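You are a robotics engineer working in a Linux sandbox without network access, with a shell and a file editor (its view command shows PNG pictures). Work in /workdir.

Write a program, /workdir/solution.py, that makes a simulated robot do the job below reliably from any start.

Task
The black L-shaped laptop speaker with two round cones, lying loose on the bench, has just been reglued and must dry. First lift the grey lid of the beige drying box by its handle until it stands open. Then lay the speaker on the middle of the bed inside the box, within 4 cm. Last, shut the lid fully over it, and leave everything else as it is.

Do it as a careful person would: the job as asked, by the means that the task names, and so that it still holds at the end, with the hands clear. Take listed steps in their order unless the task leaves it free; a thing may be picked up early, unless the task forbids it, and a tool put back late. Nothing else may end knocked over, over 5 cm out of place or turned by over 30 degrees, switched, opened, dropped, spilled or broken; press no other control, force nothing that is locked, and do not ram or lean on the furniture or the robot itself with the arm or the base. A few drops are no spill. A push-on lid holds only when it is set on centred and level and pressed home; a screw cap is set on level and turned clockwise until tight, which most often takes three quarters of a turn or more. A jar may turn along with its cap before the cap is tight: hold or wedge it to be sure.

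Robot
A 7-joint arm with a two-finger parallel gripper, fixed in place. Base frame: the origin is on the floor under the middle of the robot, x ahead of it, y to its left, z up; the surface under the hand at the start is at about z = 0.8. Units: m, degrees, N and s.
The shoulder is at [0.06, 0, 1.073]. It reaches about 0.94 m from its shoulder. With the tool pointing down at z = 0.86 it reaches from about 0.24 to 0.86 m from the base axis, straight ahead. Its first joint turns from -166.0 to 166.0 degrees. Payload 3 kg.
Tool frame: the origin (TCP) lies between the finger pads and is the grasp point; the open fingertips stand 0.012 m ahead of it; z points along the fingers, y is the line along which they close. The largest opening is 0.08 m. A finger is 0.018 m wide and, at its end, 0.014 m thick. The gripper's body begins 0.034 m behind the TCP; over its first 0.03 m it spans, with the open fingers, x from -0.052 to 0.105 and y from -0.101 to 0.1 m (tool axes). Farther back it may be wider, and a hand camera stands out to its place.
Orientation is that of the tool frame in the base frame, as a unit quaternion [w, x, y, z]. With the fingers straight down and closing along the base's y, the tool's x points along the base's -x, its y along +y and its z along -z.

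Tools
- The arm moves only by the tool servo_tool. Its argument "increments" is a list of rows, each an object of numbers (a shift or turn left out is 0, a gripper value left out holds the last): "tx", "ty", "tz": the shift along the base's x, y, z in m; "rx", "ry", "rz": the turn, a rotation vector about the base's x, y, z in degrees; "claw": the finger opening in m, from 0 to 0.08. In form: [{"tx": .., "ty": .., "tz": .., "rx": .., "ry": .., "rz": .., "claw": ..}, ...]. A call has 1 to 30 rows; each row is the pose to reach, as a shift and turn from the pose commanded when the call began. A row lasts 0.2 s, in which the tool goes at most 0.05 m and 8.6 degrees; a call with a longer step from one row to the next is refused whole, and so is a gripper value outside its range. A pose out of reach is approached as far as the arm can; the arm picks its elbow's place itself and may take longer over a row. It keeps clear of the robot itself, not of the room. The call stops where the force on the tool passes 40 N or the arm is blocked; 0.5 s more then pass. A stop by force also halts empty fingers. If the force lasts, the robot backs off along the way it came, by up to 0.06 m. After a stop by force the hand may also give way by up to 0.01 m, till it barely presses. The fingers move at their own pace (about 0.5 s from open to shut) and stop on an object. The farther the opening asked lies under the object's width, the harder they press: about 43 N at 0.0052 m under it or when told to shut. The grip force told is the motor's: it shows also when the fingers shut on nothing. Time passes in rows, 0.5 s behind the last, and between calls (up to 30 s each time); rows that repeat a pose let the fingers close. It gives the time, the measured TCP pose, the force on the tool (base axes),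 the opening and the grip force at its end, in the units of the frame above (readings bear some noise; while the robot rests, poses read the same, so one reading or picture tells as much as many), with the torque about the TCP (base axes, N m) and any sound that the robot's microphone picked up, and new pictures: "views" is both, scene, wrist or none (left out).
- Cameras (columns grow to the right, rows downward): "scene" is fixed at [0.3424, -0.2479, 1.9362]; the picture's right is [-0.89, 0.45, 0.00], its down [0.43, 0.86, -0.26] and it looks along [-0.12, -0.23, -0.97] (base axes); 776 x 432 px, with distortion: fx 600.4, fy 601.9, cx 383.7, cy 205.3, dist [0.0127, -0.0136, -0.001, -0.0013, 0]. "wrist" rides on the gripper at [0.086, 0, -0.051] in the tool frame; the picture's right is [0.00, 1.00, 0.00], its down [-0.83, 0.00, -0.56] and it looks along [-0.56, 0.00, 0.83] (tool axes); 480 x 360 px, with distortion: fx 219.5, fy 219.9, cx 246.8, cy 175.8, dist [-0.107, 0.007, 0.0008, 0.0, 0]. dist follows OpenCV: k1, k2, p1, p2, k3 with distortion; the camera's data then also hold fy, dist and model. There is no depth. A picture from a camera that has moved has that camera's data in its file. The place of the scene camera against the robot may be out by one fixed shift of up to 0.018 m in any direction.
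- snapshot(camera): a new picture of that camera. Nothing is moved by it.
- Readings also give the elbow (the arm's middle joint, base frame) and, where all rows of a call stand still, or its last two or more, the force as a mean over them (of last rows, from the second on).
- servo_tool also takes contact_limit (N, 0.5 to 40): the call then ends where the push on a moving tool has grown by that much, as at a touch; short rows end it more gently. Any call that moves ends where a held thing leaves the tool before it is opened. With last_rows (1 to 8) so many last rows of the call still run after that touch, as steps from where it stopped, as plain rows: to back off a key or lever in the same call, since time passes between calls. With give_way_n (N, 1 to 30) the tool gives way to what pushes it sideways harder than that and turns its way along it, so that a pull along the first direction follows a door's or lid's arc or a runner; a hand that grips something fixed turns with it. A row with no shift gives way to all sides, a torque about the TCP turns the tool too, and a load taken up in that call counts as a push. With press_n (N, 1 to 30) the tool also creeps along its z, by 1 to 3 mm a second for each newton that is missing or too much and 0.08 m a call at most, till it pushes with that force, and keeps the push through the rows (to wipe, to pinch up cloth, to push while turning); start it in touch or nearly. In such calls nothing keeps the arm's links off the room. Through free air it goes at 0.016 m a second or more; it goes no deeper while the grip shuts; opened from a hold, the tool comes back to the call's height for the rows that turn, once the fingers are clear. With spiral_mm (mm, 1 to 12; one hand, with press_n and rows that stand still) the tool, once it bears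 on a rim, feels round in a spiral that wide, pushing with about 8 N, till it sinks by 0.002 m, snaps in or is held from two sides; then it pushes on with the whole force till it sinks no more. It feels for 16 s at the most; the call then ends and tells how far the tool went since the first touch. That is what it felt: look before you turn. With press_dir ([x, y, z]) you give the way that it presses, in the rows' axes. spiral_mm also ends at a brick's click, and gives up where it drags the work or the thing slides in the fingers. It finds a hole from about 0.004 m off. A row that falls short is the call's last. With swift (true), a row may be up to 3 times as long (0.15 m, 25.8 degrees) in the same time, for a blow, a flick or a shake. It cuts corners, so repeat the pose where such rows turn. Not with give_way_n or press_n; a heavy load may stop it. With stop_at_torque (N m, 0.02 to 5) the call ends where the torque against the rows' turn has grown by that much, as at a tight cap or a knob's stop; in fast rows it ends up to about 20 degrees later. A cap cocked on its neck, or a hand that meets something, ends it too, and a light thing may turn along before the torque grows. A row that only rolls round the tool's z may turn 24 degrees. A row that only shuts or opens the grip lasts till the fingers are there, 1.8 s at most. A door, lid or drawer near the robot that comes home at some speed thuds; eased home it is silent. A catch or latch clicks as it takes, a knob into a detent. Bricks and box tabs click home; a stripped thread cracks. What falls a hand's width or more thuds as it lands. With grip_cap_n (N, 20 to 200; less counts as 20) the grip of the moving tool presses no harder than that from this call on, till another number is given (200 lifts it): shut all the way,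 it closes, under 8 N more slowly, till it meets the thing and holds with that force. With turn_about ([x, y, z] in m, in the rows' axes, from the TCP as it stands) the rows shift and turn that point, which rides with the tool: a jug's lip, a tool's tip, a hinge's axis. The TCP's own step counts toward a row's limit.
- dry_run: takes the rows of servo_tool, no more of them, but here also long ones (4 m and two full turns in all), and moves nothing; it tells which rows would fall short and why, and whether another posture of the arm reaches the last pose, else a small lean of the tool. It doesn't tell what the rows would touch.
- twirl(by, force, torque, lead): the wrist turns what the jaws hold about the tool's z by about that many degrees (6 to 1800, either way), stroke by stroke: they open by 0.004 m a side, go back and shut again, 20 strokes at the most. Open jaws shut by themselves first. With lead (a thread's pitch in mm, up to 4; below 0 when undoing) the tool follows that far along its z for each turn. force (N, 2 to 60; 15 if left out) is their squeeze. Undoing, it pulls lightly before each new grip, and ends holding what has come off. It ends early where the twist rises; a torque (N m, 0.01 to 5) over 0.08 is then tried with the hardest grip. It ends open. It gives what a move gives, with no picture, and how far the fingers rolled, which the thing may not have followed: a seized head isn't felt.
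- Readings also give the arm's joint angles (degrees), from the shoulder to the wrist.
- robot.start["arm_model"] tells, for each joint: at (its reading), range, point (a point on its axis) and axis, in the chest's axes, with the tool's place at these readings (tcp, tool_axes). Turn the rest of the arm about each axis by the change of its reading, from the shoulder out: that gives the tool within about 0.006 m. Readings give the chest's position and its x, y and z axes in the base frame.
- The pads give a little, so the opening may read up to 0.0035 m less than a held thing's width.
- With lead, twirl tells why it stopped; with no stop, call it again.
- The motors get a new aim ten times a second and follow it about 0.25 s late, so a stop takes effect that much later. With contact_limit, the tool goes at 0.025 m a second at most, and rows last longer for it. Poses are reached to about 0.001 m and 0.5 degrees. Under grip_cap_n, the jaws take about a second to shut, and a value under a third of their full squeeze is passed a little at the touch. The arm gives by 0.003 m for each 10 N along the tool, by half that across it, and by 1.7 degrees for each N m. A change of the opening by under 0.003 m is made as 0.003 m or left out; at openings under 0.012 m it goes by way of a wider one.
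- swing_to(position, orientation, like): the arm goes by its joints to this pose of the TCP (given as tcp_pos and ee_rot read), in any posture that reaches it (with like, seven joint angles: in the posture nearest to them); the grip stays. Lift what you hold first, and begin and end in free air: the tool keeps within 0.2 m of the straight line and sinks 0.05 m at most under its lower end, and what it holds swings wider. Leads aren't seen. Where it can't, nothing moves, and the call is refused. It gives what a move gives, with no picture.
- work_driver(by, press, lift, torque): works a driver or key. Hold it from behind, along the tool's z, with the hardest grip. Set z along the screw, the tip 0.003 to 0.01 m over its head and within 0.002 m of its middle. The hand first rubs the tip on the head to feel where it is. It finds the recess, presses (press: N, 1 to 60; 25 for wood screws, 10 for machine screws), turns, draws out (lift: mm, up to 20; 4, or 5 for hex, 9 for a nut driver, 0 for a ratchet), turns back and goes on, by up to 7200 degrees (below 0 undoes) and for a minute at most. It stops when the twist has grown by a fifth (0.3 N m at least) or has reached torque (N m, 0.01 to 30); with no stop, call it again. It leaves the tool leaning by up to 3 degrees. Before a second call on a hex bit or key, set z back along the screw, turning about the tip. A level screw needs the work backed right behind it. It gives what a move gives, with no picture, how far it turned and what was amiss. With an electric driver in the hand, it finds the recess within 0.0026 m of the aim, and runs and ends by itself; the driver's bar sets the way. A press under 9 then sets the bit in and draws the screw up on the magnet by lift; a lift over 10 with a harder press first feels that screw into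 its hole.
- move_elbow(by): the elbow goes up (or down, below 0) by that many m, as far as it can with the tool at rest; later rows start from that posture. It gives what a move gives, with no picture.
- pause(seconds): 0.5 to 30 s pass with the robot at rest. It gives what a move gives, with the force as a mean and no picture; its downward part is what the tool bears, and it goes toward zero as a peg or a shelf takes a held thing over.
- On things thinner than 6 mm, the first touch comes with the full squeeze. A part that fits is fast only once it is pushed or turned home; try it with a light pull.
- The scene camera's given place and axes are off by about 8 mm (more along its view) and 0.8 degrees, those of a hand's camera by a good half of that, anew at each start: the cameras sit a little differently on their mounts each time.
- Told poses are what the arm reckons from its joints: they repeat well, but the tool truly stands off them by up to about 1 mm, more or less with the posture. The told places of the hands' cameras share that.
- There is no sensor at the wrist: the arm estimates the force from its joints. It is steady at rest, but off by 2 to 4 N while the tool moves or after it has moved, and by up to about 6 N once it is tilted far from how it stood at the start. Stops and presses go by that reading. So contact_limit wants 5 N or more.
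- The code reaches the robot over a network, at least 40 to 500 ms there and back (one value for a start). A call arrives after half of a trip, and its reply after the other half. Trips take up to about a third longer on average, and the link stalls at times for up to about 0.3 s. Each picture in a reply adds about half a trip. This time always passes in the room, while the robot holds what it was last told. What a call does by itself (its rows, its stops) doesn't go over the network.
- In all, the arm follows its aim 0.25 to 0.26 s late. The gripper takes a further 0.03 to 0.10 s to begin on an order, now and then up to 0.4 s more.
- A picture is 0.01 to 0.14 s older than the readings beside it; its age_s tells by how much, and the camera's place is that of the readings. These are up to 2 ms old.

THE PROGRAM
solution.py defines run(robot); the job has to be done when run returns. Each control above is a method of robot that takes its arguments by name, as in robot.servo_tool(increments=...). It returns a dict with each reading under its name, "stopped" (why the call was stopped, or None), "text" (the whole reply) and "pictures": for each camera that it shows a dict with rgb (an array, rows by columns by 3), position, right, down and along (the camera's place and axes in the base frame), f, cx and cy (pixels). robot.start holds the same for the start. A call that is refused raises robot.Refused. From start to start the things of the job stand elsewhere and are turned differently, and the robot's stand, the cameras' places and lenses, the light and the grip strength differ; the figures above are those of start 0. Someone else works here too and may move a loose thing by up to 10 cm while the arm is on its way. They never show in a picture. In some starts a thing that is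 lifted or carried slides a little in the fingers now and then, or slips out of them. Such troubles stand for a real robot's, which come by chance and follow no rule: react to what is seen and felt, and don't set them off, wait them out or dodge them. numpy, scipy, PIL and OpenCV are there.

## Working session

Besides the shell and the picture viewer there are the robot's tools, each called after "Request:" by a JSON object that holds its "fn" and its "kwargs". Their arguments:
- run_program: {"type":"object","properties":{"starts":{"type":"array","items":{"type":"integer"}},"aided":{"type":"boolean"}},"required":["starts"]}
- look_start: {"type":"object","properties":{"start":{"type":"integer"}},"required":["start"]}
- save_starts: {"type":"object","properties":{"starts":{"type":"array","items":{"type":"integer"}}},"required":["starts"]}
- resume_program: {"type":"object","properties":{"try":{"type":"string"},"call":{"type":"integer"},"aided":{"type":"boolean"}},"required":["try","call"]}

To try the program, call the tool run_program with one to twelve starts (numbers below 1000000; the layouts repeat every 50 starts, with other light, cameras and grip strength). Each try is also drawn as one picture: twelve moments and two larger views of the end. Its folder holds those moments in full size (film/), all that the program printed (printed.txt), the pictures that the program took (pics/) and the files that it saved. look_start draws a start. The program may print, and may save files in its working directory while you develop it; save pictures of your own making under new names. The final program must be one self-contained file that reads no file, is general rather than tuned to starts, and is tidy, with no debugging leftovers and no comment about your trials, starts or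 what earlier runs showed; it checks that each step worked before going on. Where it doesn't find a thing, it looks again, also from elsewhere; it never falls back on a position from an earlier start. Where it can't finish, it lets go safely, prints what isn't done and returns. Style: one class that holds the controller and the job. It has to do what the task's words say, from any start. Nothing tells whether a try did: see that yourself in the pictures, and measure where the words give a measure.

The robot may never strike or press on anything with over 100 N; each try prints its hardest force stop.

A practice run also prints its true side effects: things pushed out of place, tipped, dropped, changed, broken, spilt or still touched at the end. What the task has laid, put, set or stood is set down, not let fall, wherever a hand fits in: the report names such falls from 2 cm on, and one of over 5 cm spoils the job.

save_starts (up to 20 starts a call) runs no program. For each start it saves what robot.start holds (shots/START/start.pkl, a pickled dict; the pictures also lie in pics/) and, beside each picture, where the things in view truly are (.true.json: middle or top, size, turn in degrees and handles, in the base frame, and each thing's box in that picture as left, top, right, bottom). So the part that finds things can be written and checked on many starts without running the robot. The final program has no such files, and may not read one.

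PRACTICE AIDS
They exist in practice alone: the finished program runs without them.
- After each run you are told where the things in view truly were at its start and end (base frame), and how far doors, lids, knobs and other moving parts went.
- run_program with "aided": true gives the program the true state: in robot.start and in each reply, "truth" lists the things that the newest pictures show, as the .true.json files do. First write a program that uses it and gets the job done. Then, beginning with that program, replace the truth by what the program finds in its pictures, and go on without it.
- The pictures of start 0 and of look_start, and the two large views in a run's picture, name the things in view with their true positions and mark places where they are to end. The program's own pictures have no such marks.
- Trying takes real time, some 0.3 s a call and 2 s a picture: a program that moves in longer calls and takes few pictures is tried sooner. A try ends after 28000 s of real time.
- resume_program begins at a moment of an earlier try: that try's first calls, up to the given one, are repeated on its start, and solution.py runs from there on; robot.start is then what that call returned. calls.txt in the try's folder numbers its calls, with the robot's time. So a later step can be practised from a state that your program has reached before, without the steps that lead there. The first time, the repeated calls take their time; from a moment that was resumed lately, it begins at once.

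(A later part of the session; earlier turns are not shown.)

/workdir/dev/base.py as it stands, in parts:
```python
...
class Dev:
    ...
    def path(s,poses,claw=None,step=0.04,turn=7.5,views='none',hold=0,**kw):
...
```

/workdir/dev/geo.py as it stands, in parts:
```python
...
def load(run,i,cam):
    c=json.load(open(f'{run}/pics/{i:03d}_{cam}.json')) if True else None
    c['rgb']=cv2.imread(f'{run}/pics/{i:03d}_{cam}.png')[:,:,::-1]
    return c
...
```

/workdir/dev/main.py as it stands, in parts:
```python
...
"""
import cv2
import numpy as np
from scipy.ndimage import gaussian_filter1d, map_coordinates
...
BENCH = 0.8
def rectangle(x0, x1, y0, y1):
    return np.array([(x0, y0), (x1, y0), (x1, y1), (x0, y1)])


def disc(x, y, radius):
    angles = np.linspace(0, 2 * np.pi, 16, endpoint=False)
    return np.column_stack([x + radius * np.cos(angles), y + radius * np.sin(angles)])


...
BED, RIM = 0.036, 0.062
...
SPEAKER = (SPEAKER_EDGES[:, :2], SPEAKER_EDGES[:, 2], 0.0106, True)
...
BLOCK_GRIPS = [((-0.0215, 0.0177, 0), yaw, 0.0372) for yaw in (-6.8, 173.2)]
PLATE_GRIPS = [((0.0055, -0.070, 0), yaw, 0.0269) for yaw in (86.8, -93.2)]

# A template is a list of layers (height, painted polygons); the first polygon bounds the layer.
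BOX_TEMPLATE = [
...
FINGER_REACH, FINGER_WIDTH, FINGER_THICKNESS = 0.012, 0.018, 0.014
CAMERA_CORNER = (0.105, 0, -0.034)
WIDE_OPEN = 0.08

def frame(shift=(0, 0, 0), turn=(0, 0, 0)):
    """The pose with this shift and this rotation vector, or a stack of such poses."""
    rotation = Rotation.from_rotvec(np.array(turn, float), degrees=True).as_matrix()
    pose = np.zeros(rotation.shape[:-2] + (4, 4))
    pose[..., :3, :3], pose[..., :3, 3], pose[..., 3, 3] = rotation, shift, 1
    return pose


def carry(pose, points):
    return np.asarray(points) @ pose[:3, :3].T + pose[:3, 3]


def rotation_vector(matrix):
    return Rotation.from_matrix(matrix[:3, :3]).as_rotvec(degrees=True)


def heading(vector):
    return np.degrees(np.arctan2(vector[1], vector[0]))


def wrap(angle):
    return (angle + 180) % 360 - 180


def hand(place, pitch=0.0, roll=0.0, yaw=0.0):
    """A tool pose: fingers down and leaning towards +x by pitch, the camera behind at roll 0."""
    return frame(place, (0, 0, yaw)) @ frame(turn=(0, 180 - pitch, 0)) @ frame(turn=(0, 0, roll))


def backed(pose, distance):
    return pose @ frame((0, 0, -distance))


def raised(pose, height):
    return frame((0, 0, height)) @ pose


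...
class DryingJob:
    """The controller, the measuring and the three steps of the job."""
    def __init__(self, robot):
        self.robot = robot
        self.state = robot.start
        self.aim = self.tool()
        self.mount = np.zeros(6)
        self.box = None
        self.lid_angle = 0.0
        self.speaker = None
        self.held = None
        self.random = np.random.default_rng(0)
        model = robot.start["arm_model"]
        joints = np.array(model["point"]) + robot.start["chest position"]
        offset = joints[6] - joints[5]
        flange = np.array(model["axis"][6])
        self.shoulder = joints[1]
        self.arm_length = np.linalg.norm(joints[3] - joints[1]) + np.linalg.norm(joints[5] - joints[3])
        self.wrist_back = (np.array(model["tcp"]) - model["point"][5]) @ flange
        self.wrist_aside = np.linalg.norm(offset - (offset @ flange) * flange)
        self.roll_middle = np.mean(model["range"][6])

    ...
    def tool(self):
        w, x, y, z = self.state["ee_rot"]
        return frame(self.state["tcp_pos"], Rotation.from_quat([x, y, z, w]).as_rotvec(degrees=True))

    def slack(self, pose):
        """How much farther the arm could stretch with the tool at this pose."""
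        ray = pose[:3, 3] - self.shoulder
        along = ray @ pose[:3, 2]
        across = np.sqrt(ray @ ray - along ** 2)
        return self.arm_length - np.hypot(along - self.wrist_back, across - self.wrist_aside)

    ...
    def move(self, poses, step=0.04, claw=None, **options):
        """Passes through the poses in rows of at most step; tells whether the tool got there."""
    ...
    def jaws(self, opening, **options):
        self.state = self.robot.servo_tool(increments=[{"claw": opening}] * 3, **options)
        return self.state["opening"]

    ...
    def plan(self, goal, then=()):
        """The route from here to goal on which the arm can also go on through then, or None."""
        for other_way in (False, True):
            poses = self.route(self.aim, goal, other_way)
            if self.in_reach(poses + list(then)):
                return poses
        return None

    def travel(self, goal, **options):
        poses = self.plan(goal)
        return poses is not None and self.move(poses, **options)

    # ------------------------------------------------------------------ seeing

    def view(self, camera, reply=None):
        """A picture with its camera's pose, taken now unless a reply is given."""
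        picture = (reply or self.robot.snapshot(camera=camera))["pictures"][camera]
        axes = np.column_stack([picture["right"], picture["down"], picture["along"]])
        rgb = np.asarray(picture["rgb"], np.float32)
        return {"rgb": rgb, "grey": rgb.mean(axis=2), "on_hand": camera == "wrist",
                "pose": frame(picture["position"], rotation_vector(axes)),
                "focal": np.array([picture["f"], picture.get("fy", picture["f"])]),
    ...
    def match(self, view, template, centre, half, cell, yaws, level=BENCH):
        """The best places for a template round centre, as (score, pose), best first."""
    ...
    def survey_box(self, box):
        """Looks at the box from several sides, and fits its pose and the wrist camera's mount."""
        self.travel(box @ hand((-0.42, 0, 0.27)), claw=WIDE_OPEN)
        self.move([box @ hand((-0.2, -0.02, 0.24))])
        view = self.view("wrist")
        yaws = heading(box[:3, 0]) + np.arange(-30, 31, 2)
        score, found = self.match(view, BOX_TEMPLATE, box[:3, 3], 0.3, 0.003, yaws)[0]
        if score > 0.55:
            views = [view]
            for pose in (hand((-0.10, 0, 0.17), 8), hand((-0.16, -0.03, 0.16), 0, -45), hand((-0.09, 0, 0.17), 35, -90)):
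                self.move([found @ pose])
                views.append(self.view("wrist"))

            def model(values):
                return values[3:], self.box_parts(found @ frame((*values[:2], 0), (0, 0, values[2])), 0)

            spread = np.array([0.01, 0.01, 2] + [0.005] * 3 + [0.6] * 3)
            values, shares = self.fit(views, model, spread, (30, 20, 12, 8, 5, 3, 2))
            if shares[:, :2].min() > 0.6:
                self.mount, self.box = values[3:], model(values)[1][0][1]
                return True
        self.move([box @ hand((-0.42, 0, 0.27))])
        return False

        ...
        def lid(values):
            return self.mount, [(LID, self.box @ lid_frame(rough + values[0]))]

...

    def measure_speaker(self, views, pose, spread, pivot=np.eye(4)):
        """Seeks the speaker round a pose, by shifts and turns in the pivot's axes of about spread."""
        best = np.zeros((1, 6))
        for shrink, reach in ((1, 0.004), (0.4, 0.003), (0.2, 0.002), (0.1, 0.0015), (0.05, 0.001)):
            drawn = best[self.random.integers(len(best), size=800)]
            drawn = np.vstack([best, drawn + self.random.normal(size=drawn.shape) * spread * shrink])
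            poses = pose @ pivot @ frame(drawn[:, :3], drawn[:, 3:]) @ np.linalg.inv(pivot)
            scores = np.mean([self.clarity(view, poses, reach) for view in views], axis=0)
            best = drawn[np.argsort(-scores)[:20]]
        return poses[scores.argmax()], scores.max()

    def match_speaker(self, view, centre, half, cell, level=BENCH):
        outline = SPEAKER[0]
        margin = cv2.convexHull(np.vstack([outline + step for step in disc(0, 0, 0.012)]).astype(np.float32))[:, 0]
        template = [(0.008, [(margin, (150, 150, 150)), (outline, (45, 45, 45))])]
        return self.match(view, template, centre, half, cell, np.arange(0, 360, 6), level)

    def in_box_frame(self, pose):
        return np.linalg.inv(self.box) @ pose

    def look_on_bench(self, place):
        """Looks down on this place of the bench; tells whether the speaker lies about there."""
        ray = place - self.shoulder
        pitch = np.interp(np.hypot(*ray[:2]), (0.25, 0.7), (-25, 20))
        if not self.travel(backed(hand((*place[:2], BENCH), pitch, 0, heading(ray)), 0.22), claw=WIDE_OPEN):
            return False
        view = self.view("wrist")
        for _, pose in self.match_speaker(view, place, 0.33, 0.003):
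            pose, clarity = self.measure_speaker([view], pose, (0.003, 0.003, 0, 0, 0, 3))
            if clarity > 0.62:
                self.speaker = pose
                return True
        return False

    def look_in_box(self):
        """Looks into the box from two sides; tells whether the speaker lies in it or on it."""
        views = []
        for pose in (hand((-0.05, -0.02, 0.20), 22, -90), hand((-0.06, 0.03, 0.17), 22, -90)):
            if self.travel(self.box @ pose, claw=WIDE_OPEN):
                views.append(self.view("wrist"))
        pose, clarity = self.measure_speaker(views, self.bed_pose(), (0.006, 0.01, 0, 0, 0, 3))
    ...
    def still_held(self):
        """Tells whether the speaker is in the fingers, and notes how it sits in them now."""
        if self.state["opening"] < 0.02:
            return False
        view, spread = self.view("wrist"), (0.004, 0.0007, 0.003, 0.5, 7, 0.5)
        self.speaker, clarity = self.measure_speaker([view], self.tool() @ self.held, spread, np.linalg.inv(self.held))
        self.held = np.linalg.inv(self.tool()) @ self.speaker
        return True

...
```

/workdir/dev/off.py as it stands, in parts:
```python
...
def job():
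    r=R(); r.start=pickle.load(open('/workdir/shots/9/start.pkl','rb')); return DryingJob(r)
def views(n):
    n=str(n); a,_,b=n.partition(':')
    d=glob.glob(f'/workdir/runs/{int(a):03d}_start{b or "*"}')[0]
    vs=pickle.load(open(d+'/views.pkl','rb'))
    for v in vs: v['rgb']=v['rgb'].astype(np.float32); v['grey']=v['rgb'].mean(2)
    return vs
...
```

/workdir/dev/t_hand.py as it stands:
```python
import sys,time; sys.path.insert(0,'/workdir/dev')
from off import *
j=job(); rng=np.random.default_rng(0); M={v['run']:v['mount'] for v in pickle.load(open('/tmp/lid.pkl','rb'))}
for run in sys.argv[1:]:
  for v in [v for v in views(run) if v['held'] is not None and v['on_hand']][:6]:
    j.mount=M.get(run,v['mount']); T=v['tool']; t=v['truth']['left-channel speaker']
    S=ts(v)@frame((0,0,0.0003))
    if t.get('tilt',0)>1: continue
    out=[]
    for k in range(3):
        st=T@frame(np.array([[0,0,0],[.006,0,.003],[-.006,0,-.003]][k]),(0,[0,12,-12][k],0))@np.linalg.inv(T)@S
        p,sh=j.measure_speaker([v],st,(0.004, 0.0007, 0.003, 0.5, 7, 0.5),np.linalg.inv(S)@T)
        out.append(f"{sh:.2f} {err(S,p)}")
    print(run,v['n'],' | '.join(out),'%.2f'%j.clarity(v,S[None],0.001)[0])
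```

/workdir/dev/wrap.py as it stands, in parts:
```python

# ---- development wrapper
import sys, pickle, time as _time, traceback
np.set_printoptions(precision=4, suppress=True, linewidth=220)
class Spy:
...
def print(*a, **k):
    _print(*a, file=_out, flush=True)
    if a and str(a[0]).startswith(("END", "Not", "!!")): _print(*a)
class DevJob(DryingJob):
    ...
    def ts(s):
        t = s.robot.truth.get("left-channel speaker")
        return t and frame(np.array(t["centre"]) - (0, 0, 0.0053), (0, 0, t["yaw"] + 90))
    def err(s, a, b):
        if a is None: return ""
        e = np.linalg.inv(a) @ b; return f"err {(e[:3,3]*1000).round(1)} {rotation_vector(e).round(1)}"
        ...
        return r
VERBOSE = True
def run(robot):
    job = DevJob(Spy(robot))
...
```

View /workdir/view/b.png

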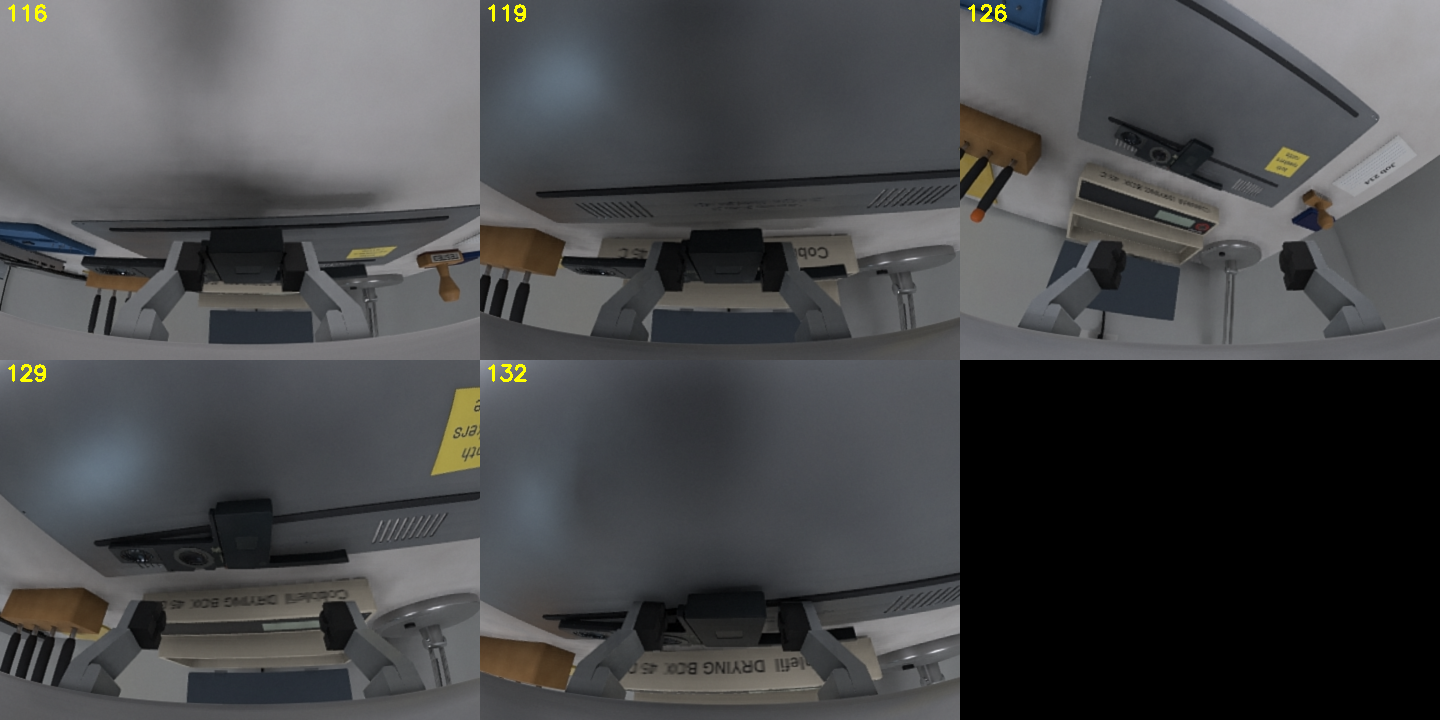

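View /workdir/view/a.png

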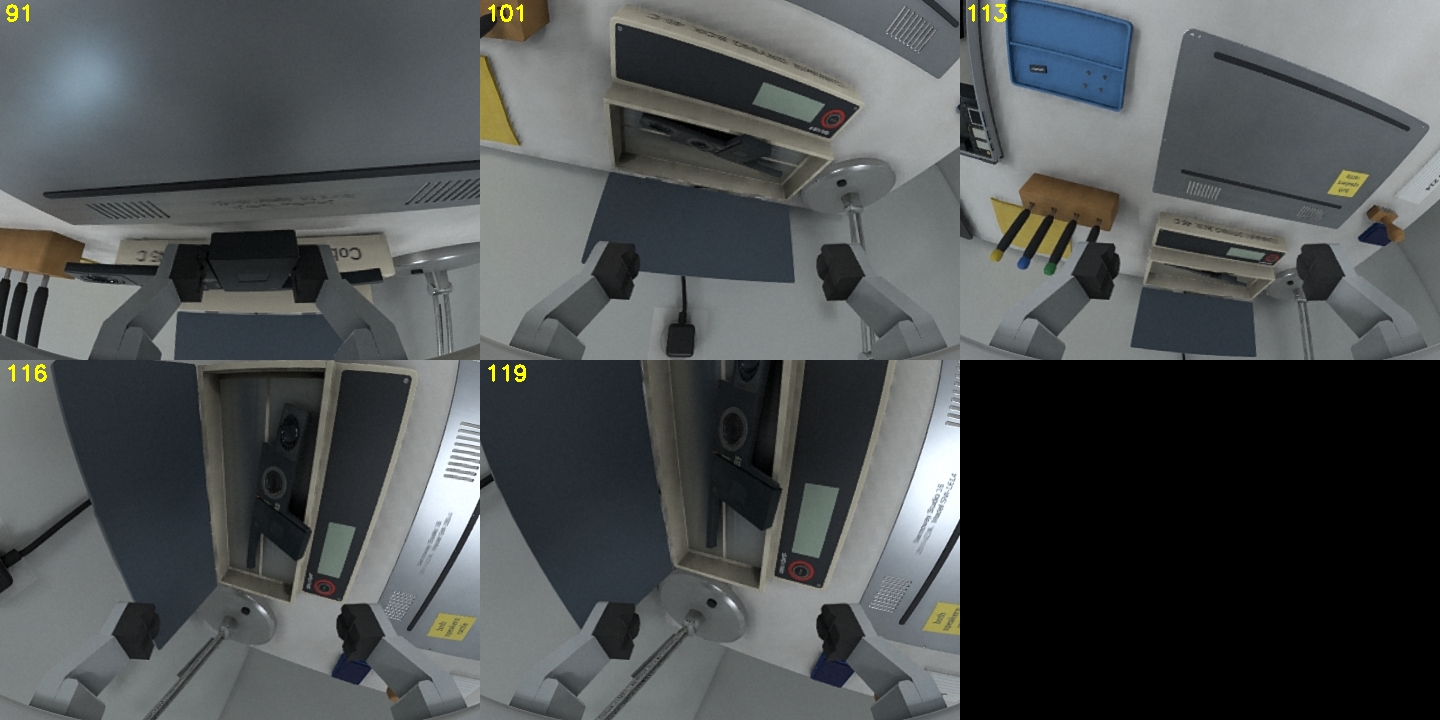

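```bash
cd /workdir && cp dev/main.py dev/main_v1.py && python - <<'E'
s=open('dev/main.py').read()
i=s.index("    def measure_speaker(self")
new='''    def measure_speaker(self, views, pose, spread, pivot=np.eye(4)):
        """Seeks the speaker round a pose, by shifts and turns in the pivot's axes of about spread."""
        best = np.zeros((1, 6))
        for shrink, reach in ((1, 0.004), (0.4, 0.003), (0.2, 0.002), (0.1, 0.0015), (0.05, 0.001)):
            drawn = best[self.random.integers(len(best), size=800)]
            drawn = np.vstack([best, drawn + shrink * self.random.normal(size=drawn.shape)])
            poses = pose @ pivot @ frame(*np.hsplit(drawn * spread, 2)) @ np.linalg.inv(pivot)
            scores = np.mean([self.clarity(view, poses, reach) for view in views], axis=0)
            order = np.argsort(0.01 * np.sum(drawn ** 2, axis=1) - scores)
            best = drawn[order[:20]]
        return poses[order[0]], scores[order[0]]

    def match_speaker(self, view, centre, half, cell):
        outline = SPEAKER[0]
        margin = cv2.convexHull(np.vstack([outline + step for step in disc(0, 0, 0.012)]).astype(np.float32))[:, 0]
        template = [(0.008, [(margin, (150, 150, 150)), (outline, (45, 45, 45))])]
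        return self.match(view, template, centre, half, cell, np.arange(0, 360, 6))

    def in_box_frame(self, pose):
        return np.linalg.inv(self.box) @ pose

    def distance_from_bed(self):
        """How far in front of the bed's middle the speaker was last known to be."""
        return -self.in_box_frame(self.speaker)[0, 3]

    def look_on_bench(self, place):
        """Looks down on this place of the bench; gives the likeliest pose there and its clarity."""
        ray = place - self.shoulder
        pitch = np.interp(np.hypot(*ray[:2]), (0.25, 0.7), (-35, 15))
        if not self.travel(backed(hand((*place[:2], BENCH), pitch, 0, heading(ray)), 0.2), claw=WIDE_OPEN):
            return None, 0
        self.sights = [self.view("wrist")]
        return max((self.measure_speaker(self.sights, pose, (0.003, 0.003, 0.002, 1, 1.5, 3))
                    for _, pose in self.match_speaker(self.sights[0], place, 0.33, 0.003)), key=lambda find: find[1])

    def look_on_box(self):
        """Looks at the box from three sides; gives the likeliest pose in or on it and its clarity."""
        back = np.clip(self.distance_from_bed(), 0, 0.13) + 0.05
        self.sights = []
        for pose in (hand((-back, 0.02, 0.19), 22, 90), hand((0.03 - back, 0, 0.2), 15), hand((-back, -0.02, 0.19), 22, -90)):
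            if self.travel(self.box @ pose, claw=WIDE_OPEN):
                self.sights.append(self.view("wrist"))
        if not self.sights:
            return None, 0
        return max((self.measure_speaker(self.sights, self.box @ frame((x, 0, z), (0, lean, 0)), (0.008, 0.01, 0.004, 3, 7, 6))
                    for x, z, lean in RESTS), key=lambda find: find[1])

    def find_speaker(self):
        """Looks for the speaker where it was last, then along the bench, and then at the box."""
        if self.speaker is None:
            self.speaker = self.match_speaker(self.view("scene", self.robot.start), self.shoulder, 0.6, 0.004)[0][1]
        ahead = heading(self.box[:3, 3] - self.shoulder)
        places = [carry(frame(self.shoulder, (0, 0, ahead + swing)), (radius, 0, 0))
                  for radius, swing in ((0.33, 0), (0.55, 0), (0.33, 35), (0.33, -35))]
        if self.distance_from_bed() < 0.18:
            pose, clarity = self.look_on_box()
            if clarity > 0.5:
                self.speaker = pose
                return
        else:
            places.insert(0, self.speaker[:3, 3])
        self.stand_by()
        for place in places:
            pose, clarity = self.look_on_bench(place)
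            if clarity > 0.6:
                self.speaker = pose
                return
        pose, clarity = self.look_on_box()
        if clarity < 0.35:
            raise RuntimeError("the speaker was not found")
        self.speaker = pose

    def lies_on_bed(self):
        local = self.in_box_frame(self.speaker)
        return np.hypot(*local[:2, 3]) < 0.03 and abs(local[2, 3] - BED) < 0.006 and local[2, 2] > 0.99

    def still_there(self):
        """Measures the speaker again from where the hand is; tells whether it lies as it did."""
        view, spread = self.view("wrist"), (0.003, 0.003, 0.002, 1, 2, 2)
        pose, clarity = self.measure_speaker([*self.sights, view], self.speaker, spread)
        if self.distance_from_bed() > 0.18 and self.clarity(view, pose[None], 0.002)[0] < 0.45:
            return False
        self.speaker = pose
        return True

    def still_held(self):
        """Tells whether the speaker is in the fingers, and notes how it sits in them now."""
        if self.state["opening"] < 0.02:
            return False
        view, spread = self.view("wrist"), (0.003, 0.0007, 0.002, 0.5, 5, 0.5)
        pose, clarity = self.measure_speaker([view], self.tool() @ self.held, spread, np.linalg.inv(self.held))
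        if clarity > 0.5:
            self.held = np.linalg.inv(self.tool()) @ pose
        self.speaker = self.tool() @ self.held
        return True

    def has_room(self, pose, floor):
        """Whether the arm reaches this tool pose with the hand clear of the floor and of the lid."""
        local = self.in_box_frame(pose)
        facing = local[0, 0] < -0.65 and local[0, 2] > -0.05
        return self.slack(pose) > 0.008 and carry(pose, HAND_CORNERS)[:, 2].min() > floor + 0.005 and (
            local[0, 3] < -0.2 or facing)

    def speaker_grip(self, speaker, grip, pitch):
        """The tool pose for a grip, with the fingertips just above the speaker's underside."""
        lean = np.radians(pitch)
        height = 0.0015 + FINGER_REACH * np.cos(lean) + FINGER_WIDTH / 2 * abs(np.sin(lean))
        return speaker @ frame(grip[0], (0, 0, grip[1])) @ hand(((0.007 - height) * np.tan(lean), 0, height), pitch)

    def choose_grip(self):
        """A grip, its pitch and the route to above it; best is one that also reaches onto the bed."""
        on_bed = self.box @ frame((0, 0, BED))
        needed = min((pitch for pitch in range(6, 19)
                      if self.slack(self.speaker_grip(on_bed, BLOCK_GRIPS[0], pitch)) > 0.01), default=18)
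        choices = [(BLOCK_GRIPS[0], pitch) for pitch in (needed, needed - 5)]
        choices += [(grip, pitch) for pitch in (0, -10, -20, -30, 15, 30, 40, 50, -40, -50) for grip in BLOCK_GRIPS + PLATE_GRIPS]
        floor = np.interp(self.distance_from_bed(), (0.05, 0.15), (BENCH + BED, BENCH))
        for comfort in (0.235, 0):
            for grip, pitch in choices:
                pose = self.speaker_grip(self.speaker, grip, pitch)
                if self.has_room(pose, floor) and self.arm_length - self.slack(pose) > comfort:
                    poses = self.plan(raised(pose, 0.06), [pose])
                    if poses:
                        return grip, pitch, poses
        raise RuntimeError("the speaker lies out of reach")

    def pick_up(self):
        """Grips the speaker, checking on the way that it still lies there; tells whether it is held."""
        grip, pitch, poses = self.choose_grip()
        if self.move(poses) and self.still_there():
            pose = self.speaker_grip(self.speaker, grip, pitch)
            if self.move([raised(pose, 0.025)], claw=grip[2] + 0.02) and self.lower(pose):
                self.held = np.linalg.inv(self.tool()) @ self.speaker
                if abs(self.jaws(0.0, grip_cap_n=45) - grip[2]) < 0.005:
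                    return True
                self.held = None
                self.jaws(grip[2] + 0.02)
        self.move([raised(self.aim, 0.07)], 0.015)
        return False

    def lower(self, pose):
        """Feels its way down to a pose, trying twice; tells whether the tool came close to it."""
        for limit in (6, 9):
            self.move([pose], 0.005, contact_limit=limit)
            if self.tool()[2, 3] - pose[2, 3] < 0.005:
                return True
        return False

    def at_level(self, pose, level):
        """The tool pose moved up or down till the held speaker's lowest corner is at this level."""
        corners = np.insert(SPEAKER[0], 2, 0, axis=1)
        return raised(pose, level - carry(pose @ self.held, corners)[:, 2].min())

    def laying_pose(self, target, limit):
        """The tool pose that has the speaker at target, leaning by up to limit if it must, or None."""
        for lean in sorted(range(-limit, limit + 1), key=abs):
            pose = self.at_level(target @ np.linalg.inv(self.held) @ frame(turn=(0, lean, 0)), target[2, 3])
            if self.has_room(pose, target[2, 3]):
                return pose
        return None

    def way_through(self, stations, limit, yaw=2):
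        """The tool poses that take the speaker through these stations, or None if there are none."""
        poses = [self.laying_pose(self.box @ frame((x, 0, z), (0, 0, yaw)), limit) for x, z in stations]
        start = all(pose is not None for pose in poses) and self.plan(poses[0], poses[1:])
        return start + poses[1:] if start else None

    def set_down(self, level=BENCH):
        """Lowers the speaker, if it is still held, till it rests; then lets go and backs away."""
        if self.state["opening"] > 0.02:
            self.lower(self.at_level(self.aim, level - 0.002))
        self.speaker, self.held = self.tool() @ self.held, None
        self.jaws(min(self.state["opening"] + 0.014, WIDE_OPEN))
        self.move([raised(self.aim, 0.07)], 0.015)

    def park(self):
        """Sets the speaker down in front of the box, where it is easy to grip anew."""
        descent = [station for station in (APPROACH[1:] + CLIMB)[::-1] if -station[0] > self.distance_from_bed()]
        for x in (APPROACH[0][0], -0.46):
            for yaw in (0, 30, -30, 60, -60, 90, -90):
                poses = self.way_through([(x, APPROACH[0][1])], 45, yaw) if not descent else (
                    self.way_through(descent + APPROACH[:1], 45))
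                if poses:
                    self.move(poses, 0.025)
                    return self.set_down(BENCH + 0.003)
        self.set_down()

    def deliver(self):
        """Carries the speaker low to the bed, or parks it if its grip or the arm won't get it there."""
        x = -self.distance_from_bed()
        if x < -0.18:
            legs, limit = [APPROACH, CLIMB], 10
        else:
            legs, limit = [[station for station in CLIMB[:-1] if station[0] > x] + CLIMB[-1:]], 25
        height = np.interp(x, *np.transpose(APPROACH + CLIMB))
        if not (self.move([self.at_level(self.aim, BENCH + height)], 0.01) and self.still_held()):
            return self.set_down()
        while legs:
            leg, *legs = legs
            ahead = sum(legs, []) + [ON_BED]
            poses = self.way_through(leg + ahead, limit)
            if not poses:
                return self.park()
            if not (self.move(poses[:-len(ahead)], 0.025) and self.still_held()):
                return self.set_down()
        self.move(self.way_through(CLIMB[-1:], 25) or [], 0.01)
        self.set_down(BENCH + BED)

    def lay_speaker(self):
        for _ in range(14):
            self.find_speaker()
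            if self.lies_on_bed():
                return
            if self.pick_up():
                self.deliver()
        raise RuntimeError("the speaker would not come to lie on the bed")

    # ------------------------------------------------------------------ the job

    def run(self):
        steps = [("finding the box", self.find_box), ("opening the lid", self.open_lid),
                 ("laying the speaker on the bed", self.lay_speaker), ("shutting the lid", self.shut_lid)]
        for index, (_, step) in enumerate(steps):
            try:
                step()
            except (RuntimeError, self.robot.Refused) as trouble:
                print(f"Not done: {', '.join(name for name, _ in steps[index:])} ({trouble}).")
                break
        if self.held is not None:
            self.set_down()
        if self.box is not None:
            self.jaws(WIDE_OPEN)
            self.travel(self.box @ hand(STAND_BY))


def run(robot):
    DryingJob(robot).run()
'''
s=s[:i]+new
s=s.replace('''CAMERA_CORNER = (0.105, 0, -0.034)
''','''HAND_CORNERS = np.insert(rectangle(-0.052, 0.105, -0.101, 0.101), 2, -0.034, axis=1)
''')
s=s.replace('''# A template is a list''','''# The speaker's way to the bed, as (x, z) in the box's frame, and the ways it may come to rest
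# in or on the box, as (x, z, lean).
APPROACH = [(-0.28, 0.025), (-0.19, 0.025)]
CLIMB = [(-0.155, 0.052), (-0.095, 0.076), (0.002, 0.076)]
ON_BED = (0.002, BED)
RESTS = [(0, BED, 0), (-0.015, 0.047, 22), (-0.03, 0.052, 25), (-0.07, 0.055, -28), (-0.085, 0.047, -20), (-0.1, BED, 0),
         (-0.125, 0.028, -45), (-0.14, 0.02, -35), (-0.165, 0.004, 0), (-0.19, 0.004, 0)]
STAND_BY = (-0.42, 0, 0.27)

# A template is a list''')
s=s.replace("hand((-0.42, 0, 0.27))","hand(STAND_BY)")
s=s.replace('''        self.held = None
        self.random''','''        self.sights = []
        self.held = None
        self.random''')
s=s.replace('''    # ------------------------------------------------------------------ seeing
''','''    def stand_by(self):
        """Takes the empty hand up and back from the box, and the arm into its plain posture."""
        goal, above = self.box @ hand(STAND_BY), self.aim.copy()
        above[:3, 3] = goal[:3, 3]
        self.move([above])
        joints = self.state["joint angles"]
        bearing = heading(goal[:3, 3] - self.shoulder)
        if self.aim[2, 3] > BENCH + 0.15 and max(abs(joints[0] - bearing), abs(joints[4])) > 25:
            x, y, z, w = Rotation.from_matrix(goal[:3, :3]).as_quat().tolist()
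            plain = [float(bearing), -15, 0, 120, 0, 75, float(self.roll_middle)]
            with suppress(self.robot.Refused):
                self.state = self.robot.swing_to(position=goal[:3, 3].tolist(), orientation=[w, x, y, z], like=plain)
                self.aim = self.tool()

    # ------------------------------------------------------------------ seeing
''')
s=s.replace('import cv2\n','from contextlib import suppress\n\nimport cv2\n')
open('dev/main.py','w').write(s)
w=open('dev/wrap.py').read()
w=w.replace('''VERBOSE = True
''','''    def find_speaker(s):
        super().find_speaker(); t = s.robot.truth.get("left-channel speaker", {}); L = s.in_box_frame(s.speaker)
        print(f"#{s.robot.n} t={s.robot.clock} FOUND at {L[:3,3].round(3)} {rotation_vector(L).round(0)}", s.err(s.ts(), s.speaker), t.get("tilt"))
    def choose_grip(s):
        r = super().choose_grip(); print(f"#{s.robot.n} grip {r[0][1]} pitch {r[1]}"); return r
    def stand_by(s):
        q = s.state["joint angles"]; super().stand_by(); print(f"#{s.robot.n} stand_by {q} -> {s.state['joint angles']}")
    def park(s):
        print(f"#{s.robot.n} PARK from {s.distance_from_bed():.3f} q={s.state['joint angles']}"); super().park()
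    def set_down(s, *a):
        print(f"#{s.robot.n} set_down {a} open {s.state['opening']} q={s.state['joint angles']}"); super().set_down(*a)
    def way_through(s, stations, limit, yaw=2):
        if s.drops and stations[0] == CLIMB[0] and limit == 10:
            x = s.drops.pop(0); z = np.interp(x, *np.transpose(APPROACH + CLIMB))
            poses = super().way_through([q for q in CLIMB if q[0] < x] + [(x, z)], limit)
            if poses:
                s.move(poses, 0.025); print(f"#{s.robot.n} DROP at {x}"); s.jaws(0.06); s.speaker, s.held = s.tool() @ s.held, None
                s.move([raised(s.aim, 0.07)], 0.015); raise Dropped()
        return super().way_through(stations, limit, yaw)
    def deliver(s):
        try: super().deliver()
        except Dropped: pass
    drops = DROPS
VERBOSE = True
class Dropped(Exception): pass
''').replace("# ---- development wrapper\n","# ---- development wrapper\nDROPS = []\n")
open('dev/wrap.py','w').write(w)
E
cat > dev/t_find.py <<'E'
import sys,time; sys.path.insert(0,'/workdir/dev')
from off import *
j=job(); M={v['run']:v['mount'] for v in pickle.load(open('/tmp/lid.pkl','rb'))}
for run,pairs in (('9:5',[(38,41),(57,60),(126,129),(136,139)]),('9:0',[(50,57),(92,95),(124,127),(137,140)]),('9:23',[(209,212),(247,250)]),('9:7',[(38,41)])):
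    V={v['n']:v for v in views(run)}
    for a,b in pairs:
        va,vb=V[a],V[b]; j.mount=M.get(run,va['mount']); S=ts(vb)
        f=[j.measure_speaker([va],p,(0.003,0.003,0.002,1,1.5,3)) for _,p in j.match_speaker(va,S[:3,3],0.33,0.003)]
        f.sort(key=lambda x:-x[1]); p=f[0][0]
        q,c=j.measure_speaker([va,vb],p,(0.003,0.003,0.002,1,2,2))
        print(run,a,[round(x[1],2) for x in f],err(S,p),'|',round(c,2),round(j.clarity(vb,q[None],0.002)[0],2),err(S,q),vb['truth']['left-channel speaker']['tilt'])
E
python dev/t_find.py; sed -i 's/(0.004, 0.0007, 0.003, 0.5, 7, 0.5)/(0.003, 0.0007, 0.002, 0.5, 5, 0.5)/' dev/t_hand.py; python dev/t_hand.py 9:5 9:7 9:0
```

```text
9:5 38 [np.float64(0.95), np.float64(0.25), np.float64(0.15)] [ 1.7 -1.6 -0. ] [-0.   0.1  0. ] | 0.92 0.89 [ 1.5 -1.4 -0.5] [-0.2 -0.4  0.1] 0
9:5 57 [np.float64(0.97), np.float64(0.11), np.float64(0.08)] [ 1.7 -2.4 -0.2] [ 0.1 -0.1  0.6] | 0.93 0.89 [ 1.6 -2.2  0. ] [-0.  -0.4  0.3] 0
9:5 126 [np.float64(0.76), np.float64(0.31), np.float64(0.21)] [ 1.6 -2.4 -0.7] [ 0.2  0.3 -0.8] | 0.75 0.8 [ 1.9 -1.5 -1.3] [1.1 0.9 0. ] 3
9:5 136 [np.float64(0.77), np.float64(0.29), np.float64(0.18)] [ 1.4 -2.5 -0.7] [ 0.8  0.9 -0.1] | 0.76 0.77 [ 2.2 -2.2 -1.5] [1.3 1.1 0. ] 3
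9:0 50 [np.float64(0.96), np.float64(0.17), np.float64(0.08)] [ 0.5 -0.9  0.2] [-0.   0.1  0.4] | 0.92 0.9 [ 0.6 -0.7 -0.4] [-0.3 -0.   0.7] 0
9:0 92 [np.float64(0.8), np.float64(0.34), np.float64(0.06)] [ 0.9 -0.3 -2. ] [ 0.8  0.7 -0.7] | 0.77 0.89 [ 1.1 -0.5 -0.9] [ 1.7 -1.  -0.8] 4
9:0 124 [np.float64(0.68), np.float64(0.35), np.float64(0.15)] [ 3.3 -1.   0.4] [ 1.2 -0.  -1.9] | 0.73 0.81 [ 0.9 -0.9 -0.5] [ 1.  -0.5  0.1] 2
9:0 137 [np.float64(0.87), np.float64(0.33), np.float64(0.06)] [ 1.4 -0.3 -1.1] [ 0.8 -0.3 -0.1] | 0.83 0.9 [ 1.2 -0.5 -0.5] [ 2.2 -1.5 -0.3] 4
9:23 209 [np.float64(0.78), np.float64(0.11), np.float64(0.08)] [ 0.4  0.6 -1.4] [ 0.3 -0.1 -0.1] | 0.77 0.91 [ 0.4  0.6 -0.1] [ 2.  -0.6 -0.1] 4
9:23 247 [np.float64(0.84), np.float64(0.11), np.float64(0.0)] [ 1.   1.1 -1.3] [ 0.4 -0.1 -0.2] | 0.82 0.91 [ 1.   0.9 -0.7] [ 2.  -1.9  0.2] 4
9:7 38 [np.float64(0.98), np.float64(0.15), np.float64(0.11)] [ 0.3  0.9 -0. ] [0.  0.1 0.1] | 0.94 0.91 [0.1 0.5 0. ] [-0.1  0.1  0.1] 0
9:5 47 0.71 [ 0.5  1.  -1.5] [ 0.1  0.1 -0. ] | 0.72 [ 0.6  0.9 -1.5] [0.5 0.  0.8] | 0.72 [ 1.5  0.7 -1.9] [ 0.4  0.2 -0.3] 0.47
9:5 50 0.77 [-1.9  0.3  0.2] [-0.1  0.8  0.2] | 0.84 [ 0.3 -0.  -0.2] [-0.2  0.4 -0.3] | 0.92 [ 2.1  0.  -0.7] [ 0.  -0.   0.8] 0.79
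9:5 66 0.78 [-0.8  0.2 -0.5] [ 0.1 -0.  -0. ] | 0.85 [-0.2  0.3 -0.8] [ 0.1 -0.2 -0.1] | 0.92 [ 1.6  0.7 -1.1] [0.6 0.4 0.8] 0.66
9:5 69 0.66 [-1.7  0.6 -0. ] [-0.1 -0.1  0.2] | 0.62 [-1.9  0.5  0. ] [-0.4 -0.5 -0.3] | 0.64 [ 0.6 -0.  -0.5] [ 0.1 -0.3 -0.2] 0.57
9:5 94 0.83 [-1.2  0.6 -0.8] [ 0.2  0.4 -0. ] | 0.91 [-0.8  1.  -1. ] [0.2 0.2 0.1] | 0.90 [ 1.2  0.  -1.4] [-0.   0.  -0.7] 0.52
9:5 97 0.77 [-1.5  0.7 -0.1] [-0.3  0.6  0.2] | 0.89 [ 1.6  0.2 -1. ] [-0.4 -0.2  0.5] | 0.91 [ 1.8  0.2 -0.9] [-0.2 -0.4  0.5] 0.57
9:7 47 0.65 [-0.4  1.3 -1.4] [-0.2 -0.3 -0. ] | 0.64 [-2.2  0.6 -0.6] [-0.7  0.3 -0.1] | 0.60 [-2.8  0.1  0.9] [ 0.  -1.   0.1] 0.14
9:7 50 0.57 [-0.6  1.6 -1.6] [0.6 0.4 0.3] | 0.61 [-5.5  0.8  1.4] [ 0.1 -0.8  0. ] | 0.57 [ 1.2 -1.5 -0.2] [-0.1 -1.7 -0.7] 0.26
9:7 66 0.59 [-2.   1.1  0.8] [-0.2  0.4  0.2] | 0.67 [-4.2  1.2  0.9] [-0.   0.1  0.7] | 0.74 [ 1.5  1.7 -0.9] [ 0.6 -1.4  0.1] 0.46
9:7 85 0.71 [-3.4  1.4  0.7] [0.1 0.8 0.2] | 0.73 [-4.7  1.3  0.7] [ 0.4 -0.2  0.6] | 0.63 [-1.   0.6  0.1] [ 0.1 -0.1  0.5] 0.55
9:0 63 0.68 [-1.3  0.6 -0.2] [ 0.4  1.  -0.2] | 0.75 [ 1.   0.1 -2.1] [-0.2 -0.4  0.2] | 0.81 [-0.1  0.4 -0.7] [ 0.2  1.2 -0.4] 0.61
9:0 66 0.73 [-1.3  0.5 -0.5] [-0.2 -0.7 -0.2] | 0.75 [-2.9  1.5  0.4] [-0.2 -3.3  0.7] | 0.78 [ 1.   0.5 -1.6] [-0.  -1.1  0.1] 0.64
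9:0 82 0.83 [-1.6  1.3  0.2] [0.3 0.1 0.1] | 0.78 [-3.2  1.5  0.6] [ 0.6  1.  -0. ] | 0.84 [ 2.1  1.2 -0.4] [ 0.1 -1.   0.5] 0.65
9:0 85 0.79 [-0.9  1.1 -0.8] [-0.   0.5  0. ] | 0.79 [-1.9  1.6  0.1] [ 0.1 -0.2  0.4] | 0.74 [ 1.   0.7 -1.2] [ 0.2 -0.8  0.4] 0.52
9:0 114 0.79 [-1.9  1.3 -0.7] [-0.   0.5  0.3] | 0.81 [-2.8  1.4 -0.3] [0.1 0.3 0. ] | 0.82 [-2.7  1.5 -0.1] [ 0.4 -0.1  0.2] 0.35
9:0 117 0.83 [-0.8  1.6 -0.5] [ 0.4 -0.3  0.5] | 0.74 [-0.8  0.7 -0.7] [-0.1 -0.1 -0.8] | 0.86 [-0.3  1.8 -0.6] [ 0.1 -0.2  0.5] 0.57
```

```bash
cd /workdir && cat dev/main.py dev/wrap.py > solution.py && python -c "import solution"
```

```text
(no output)
```

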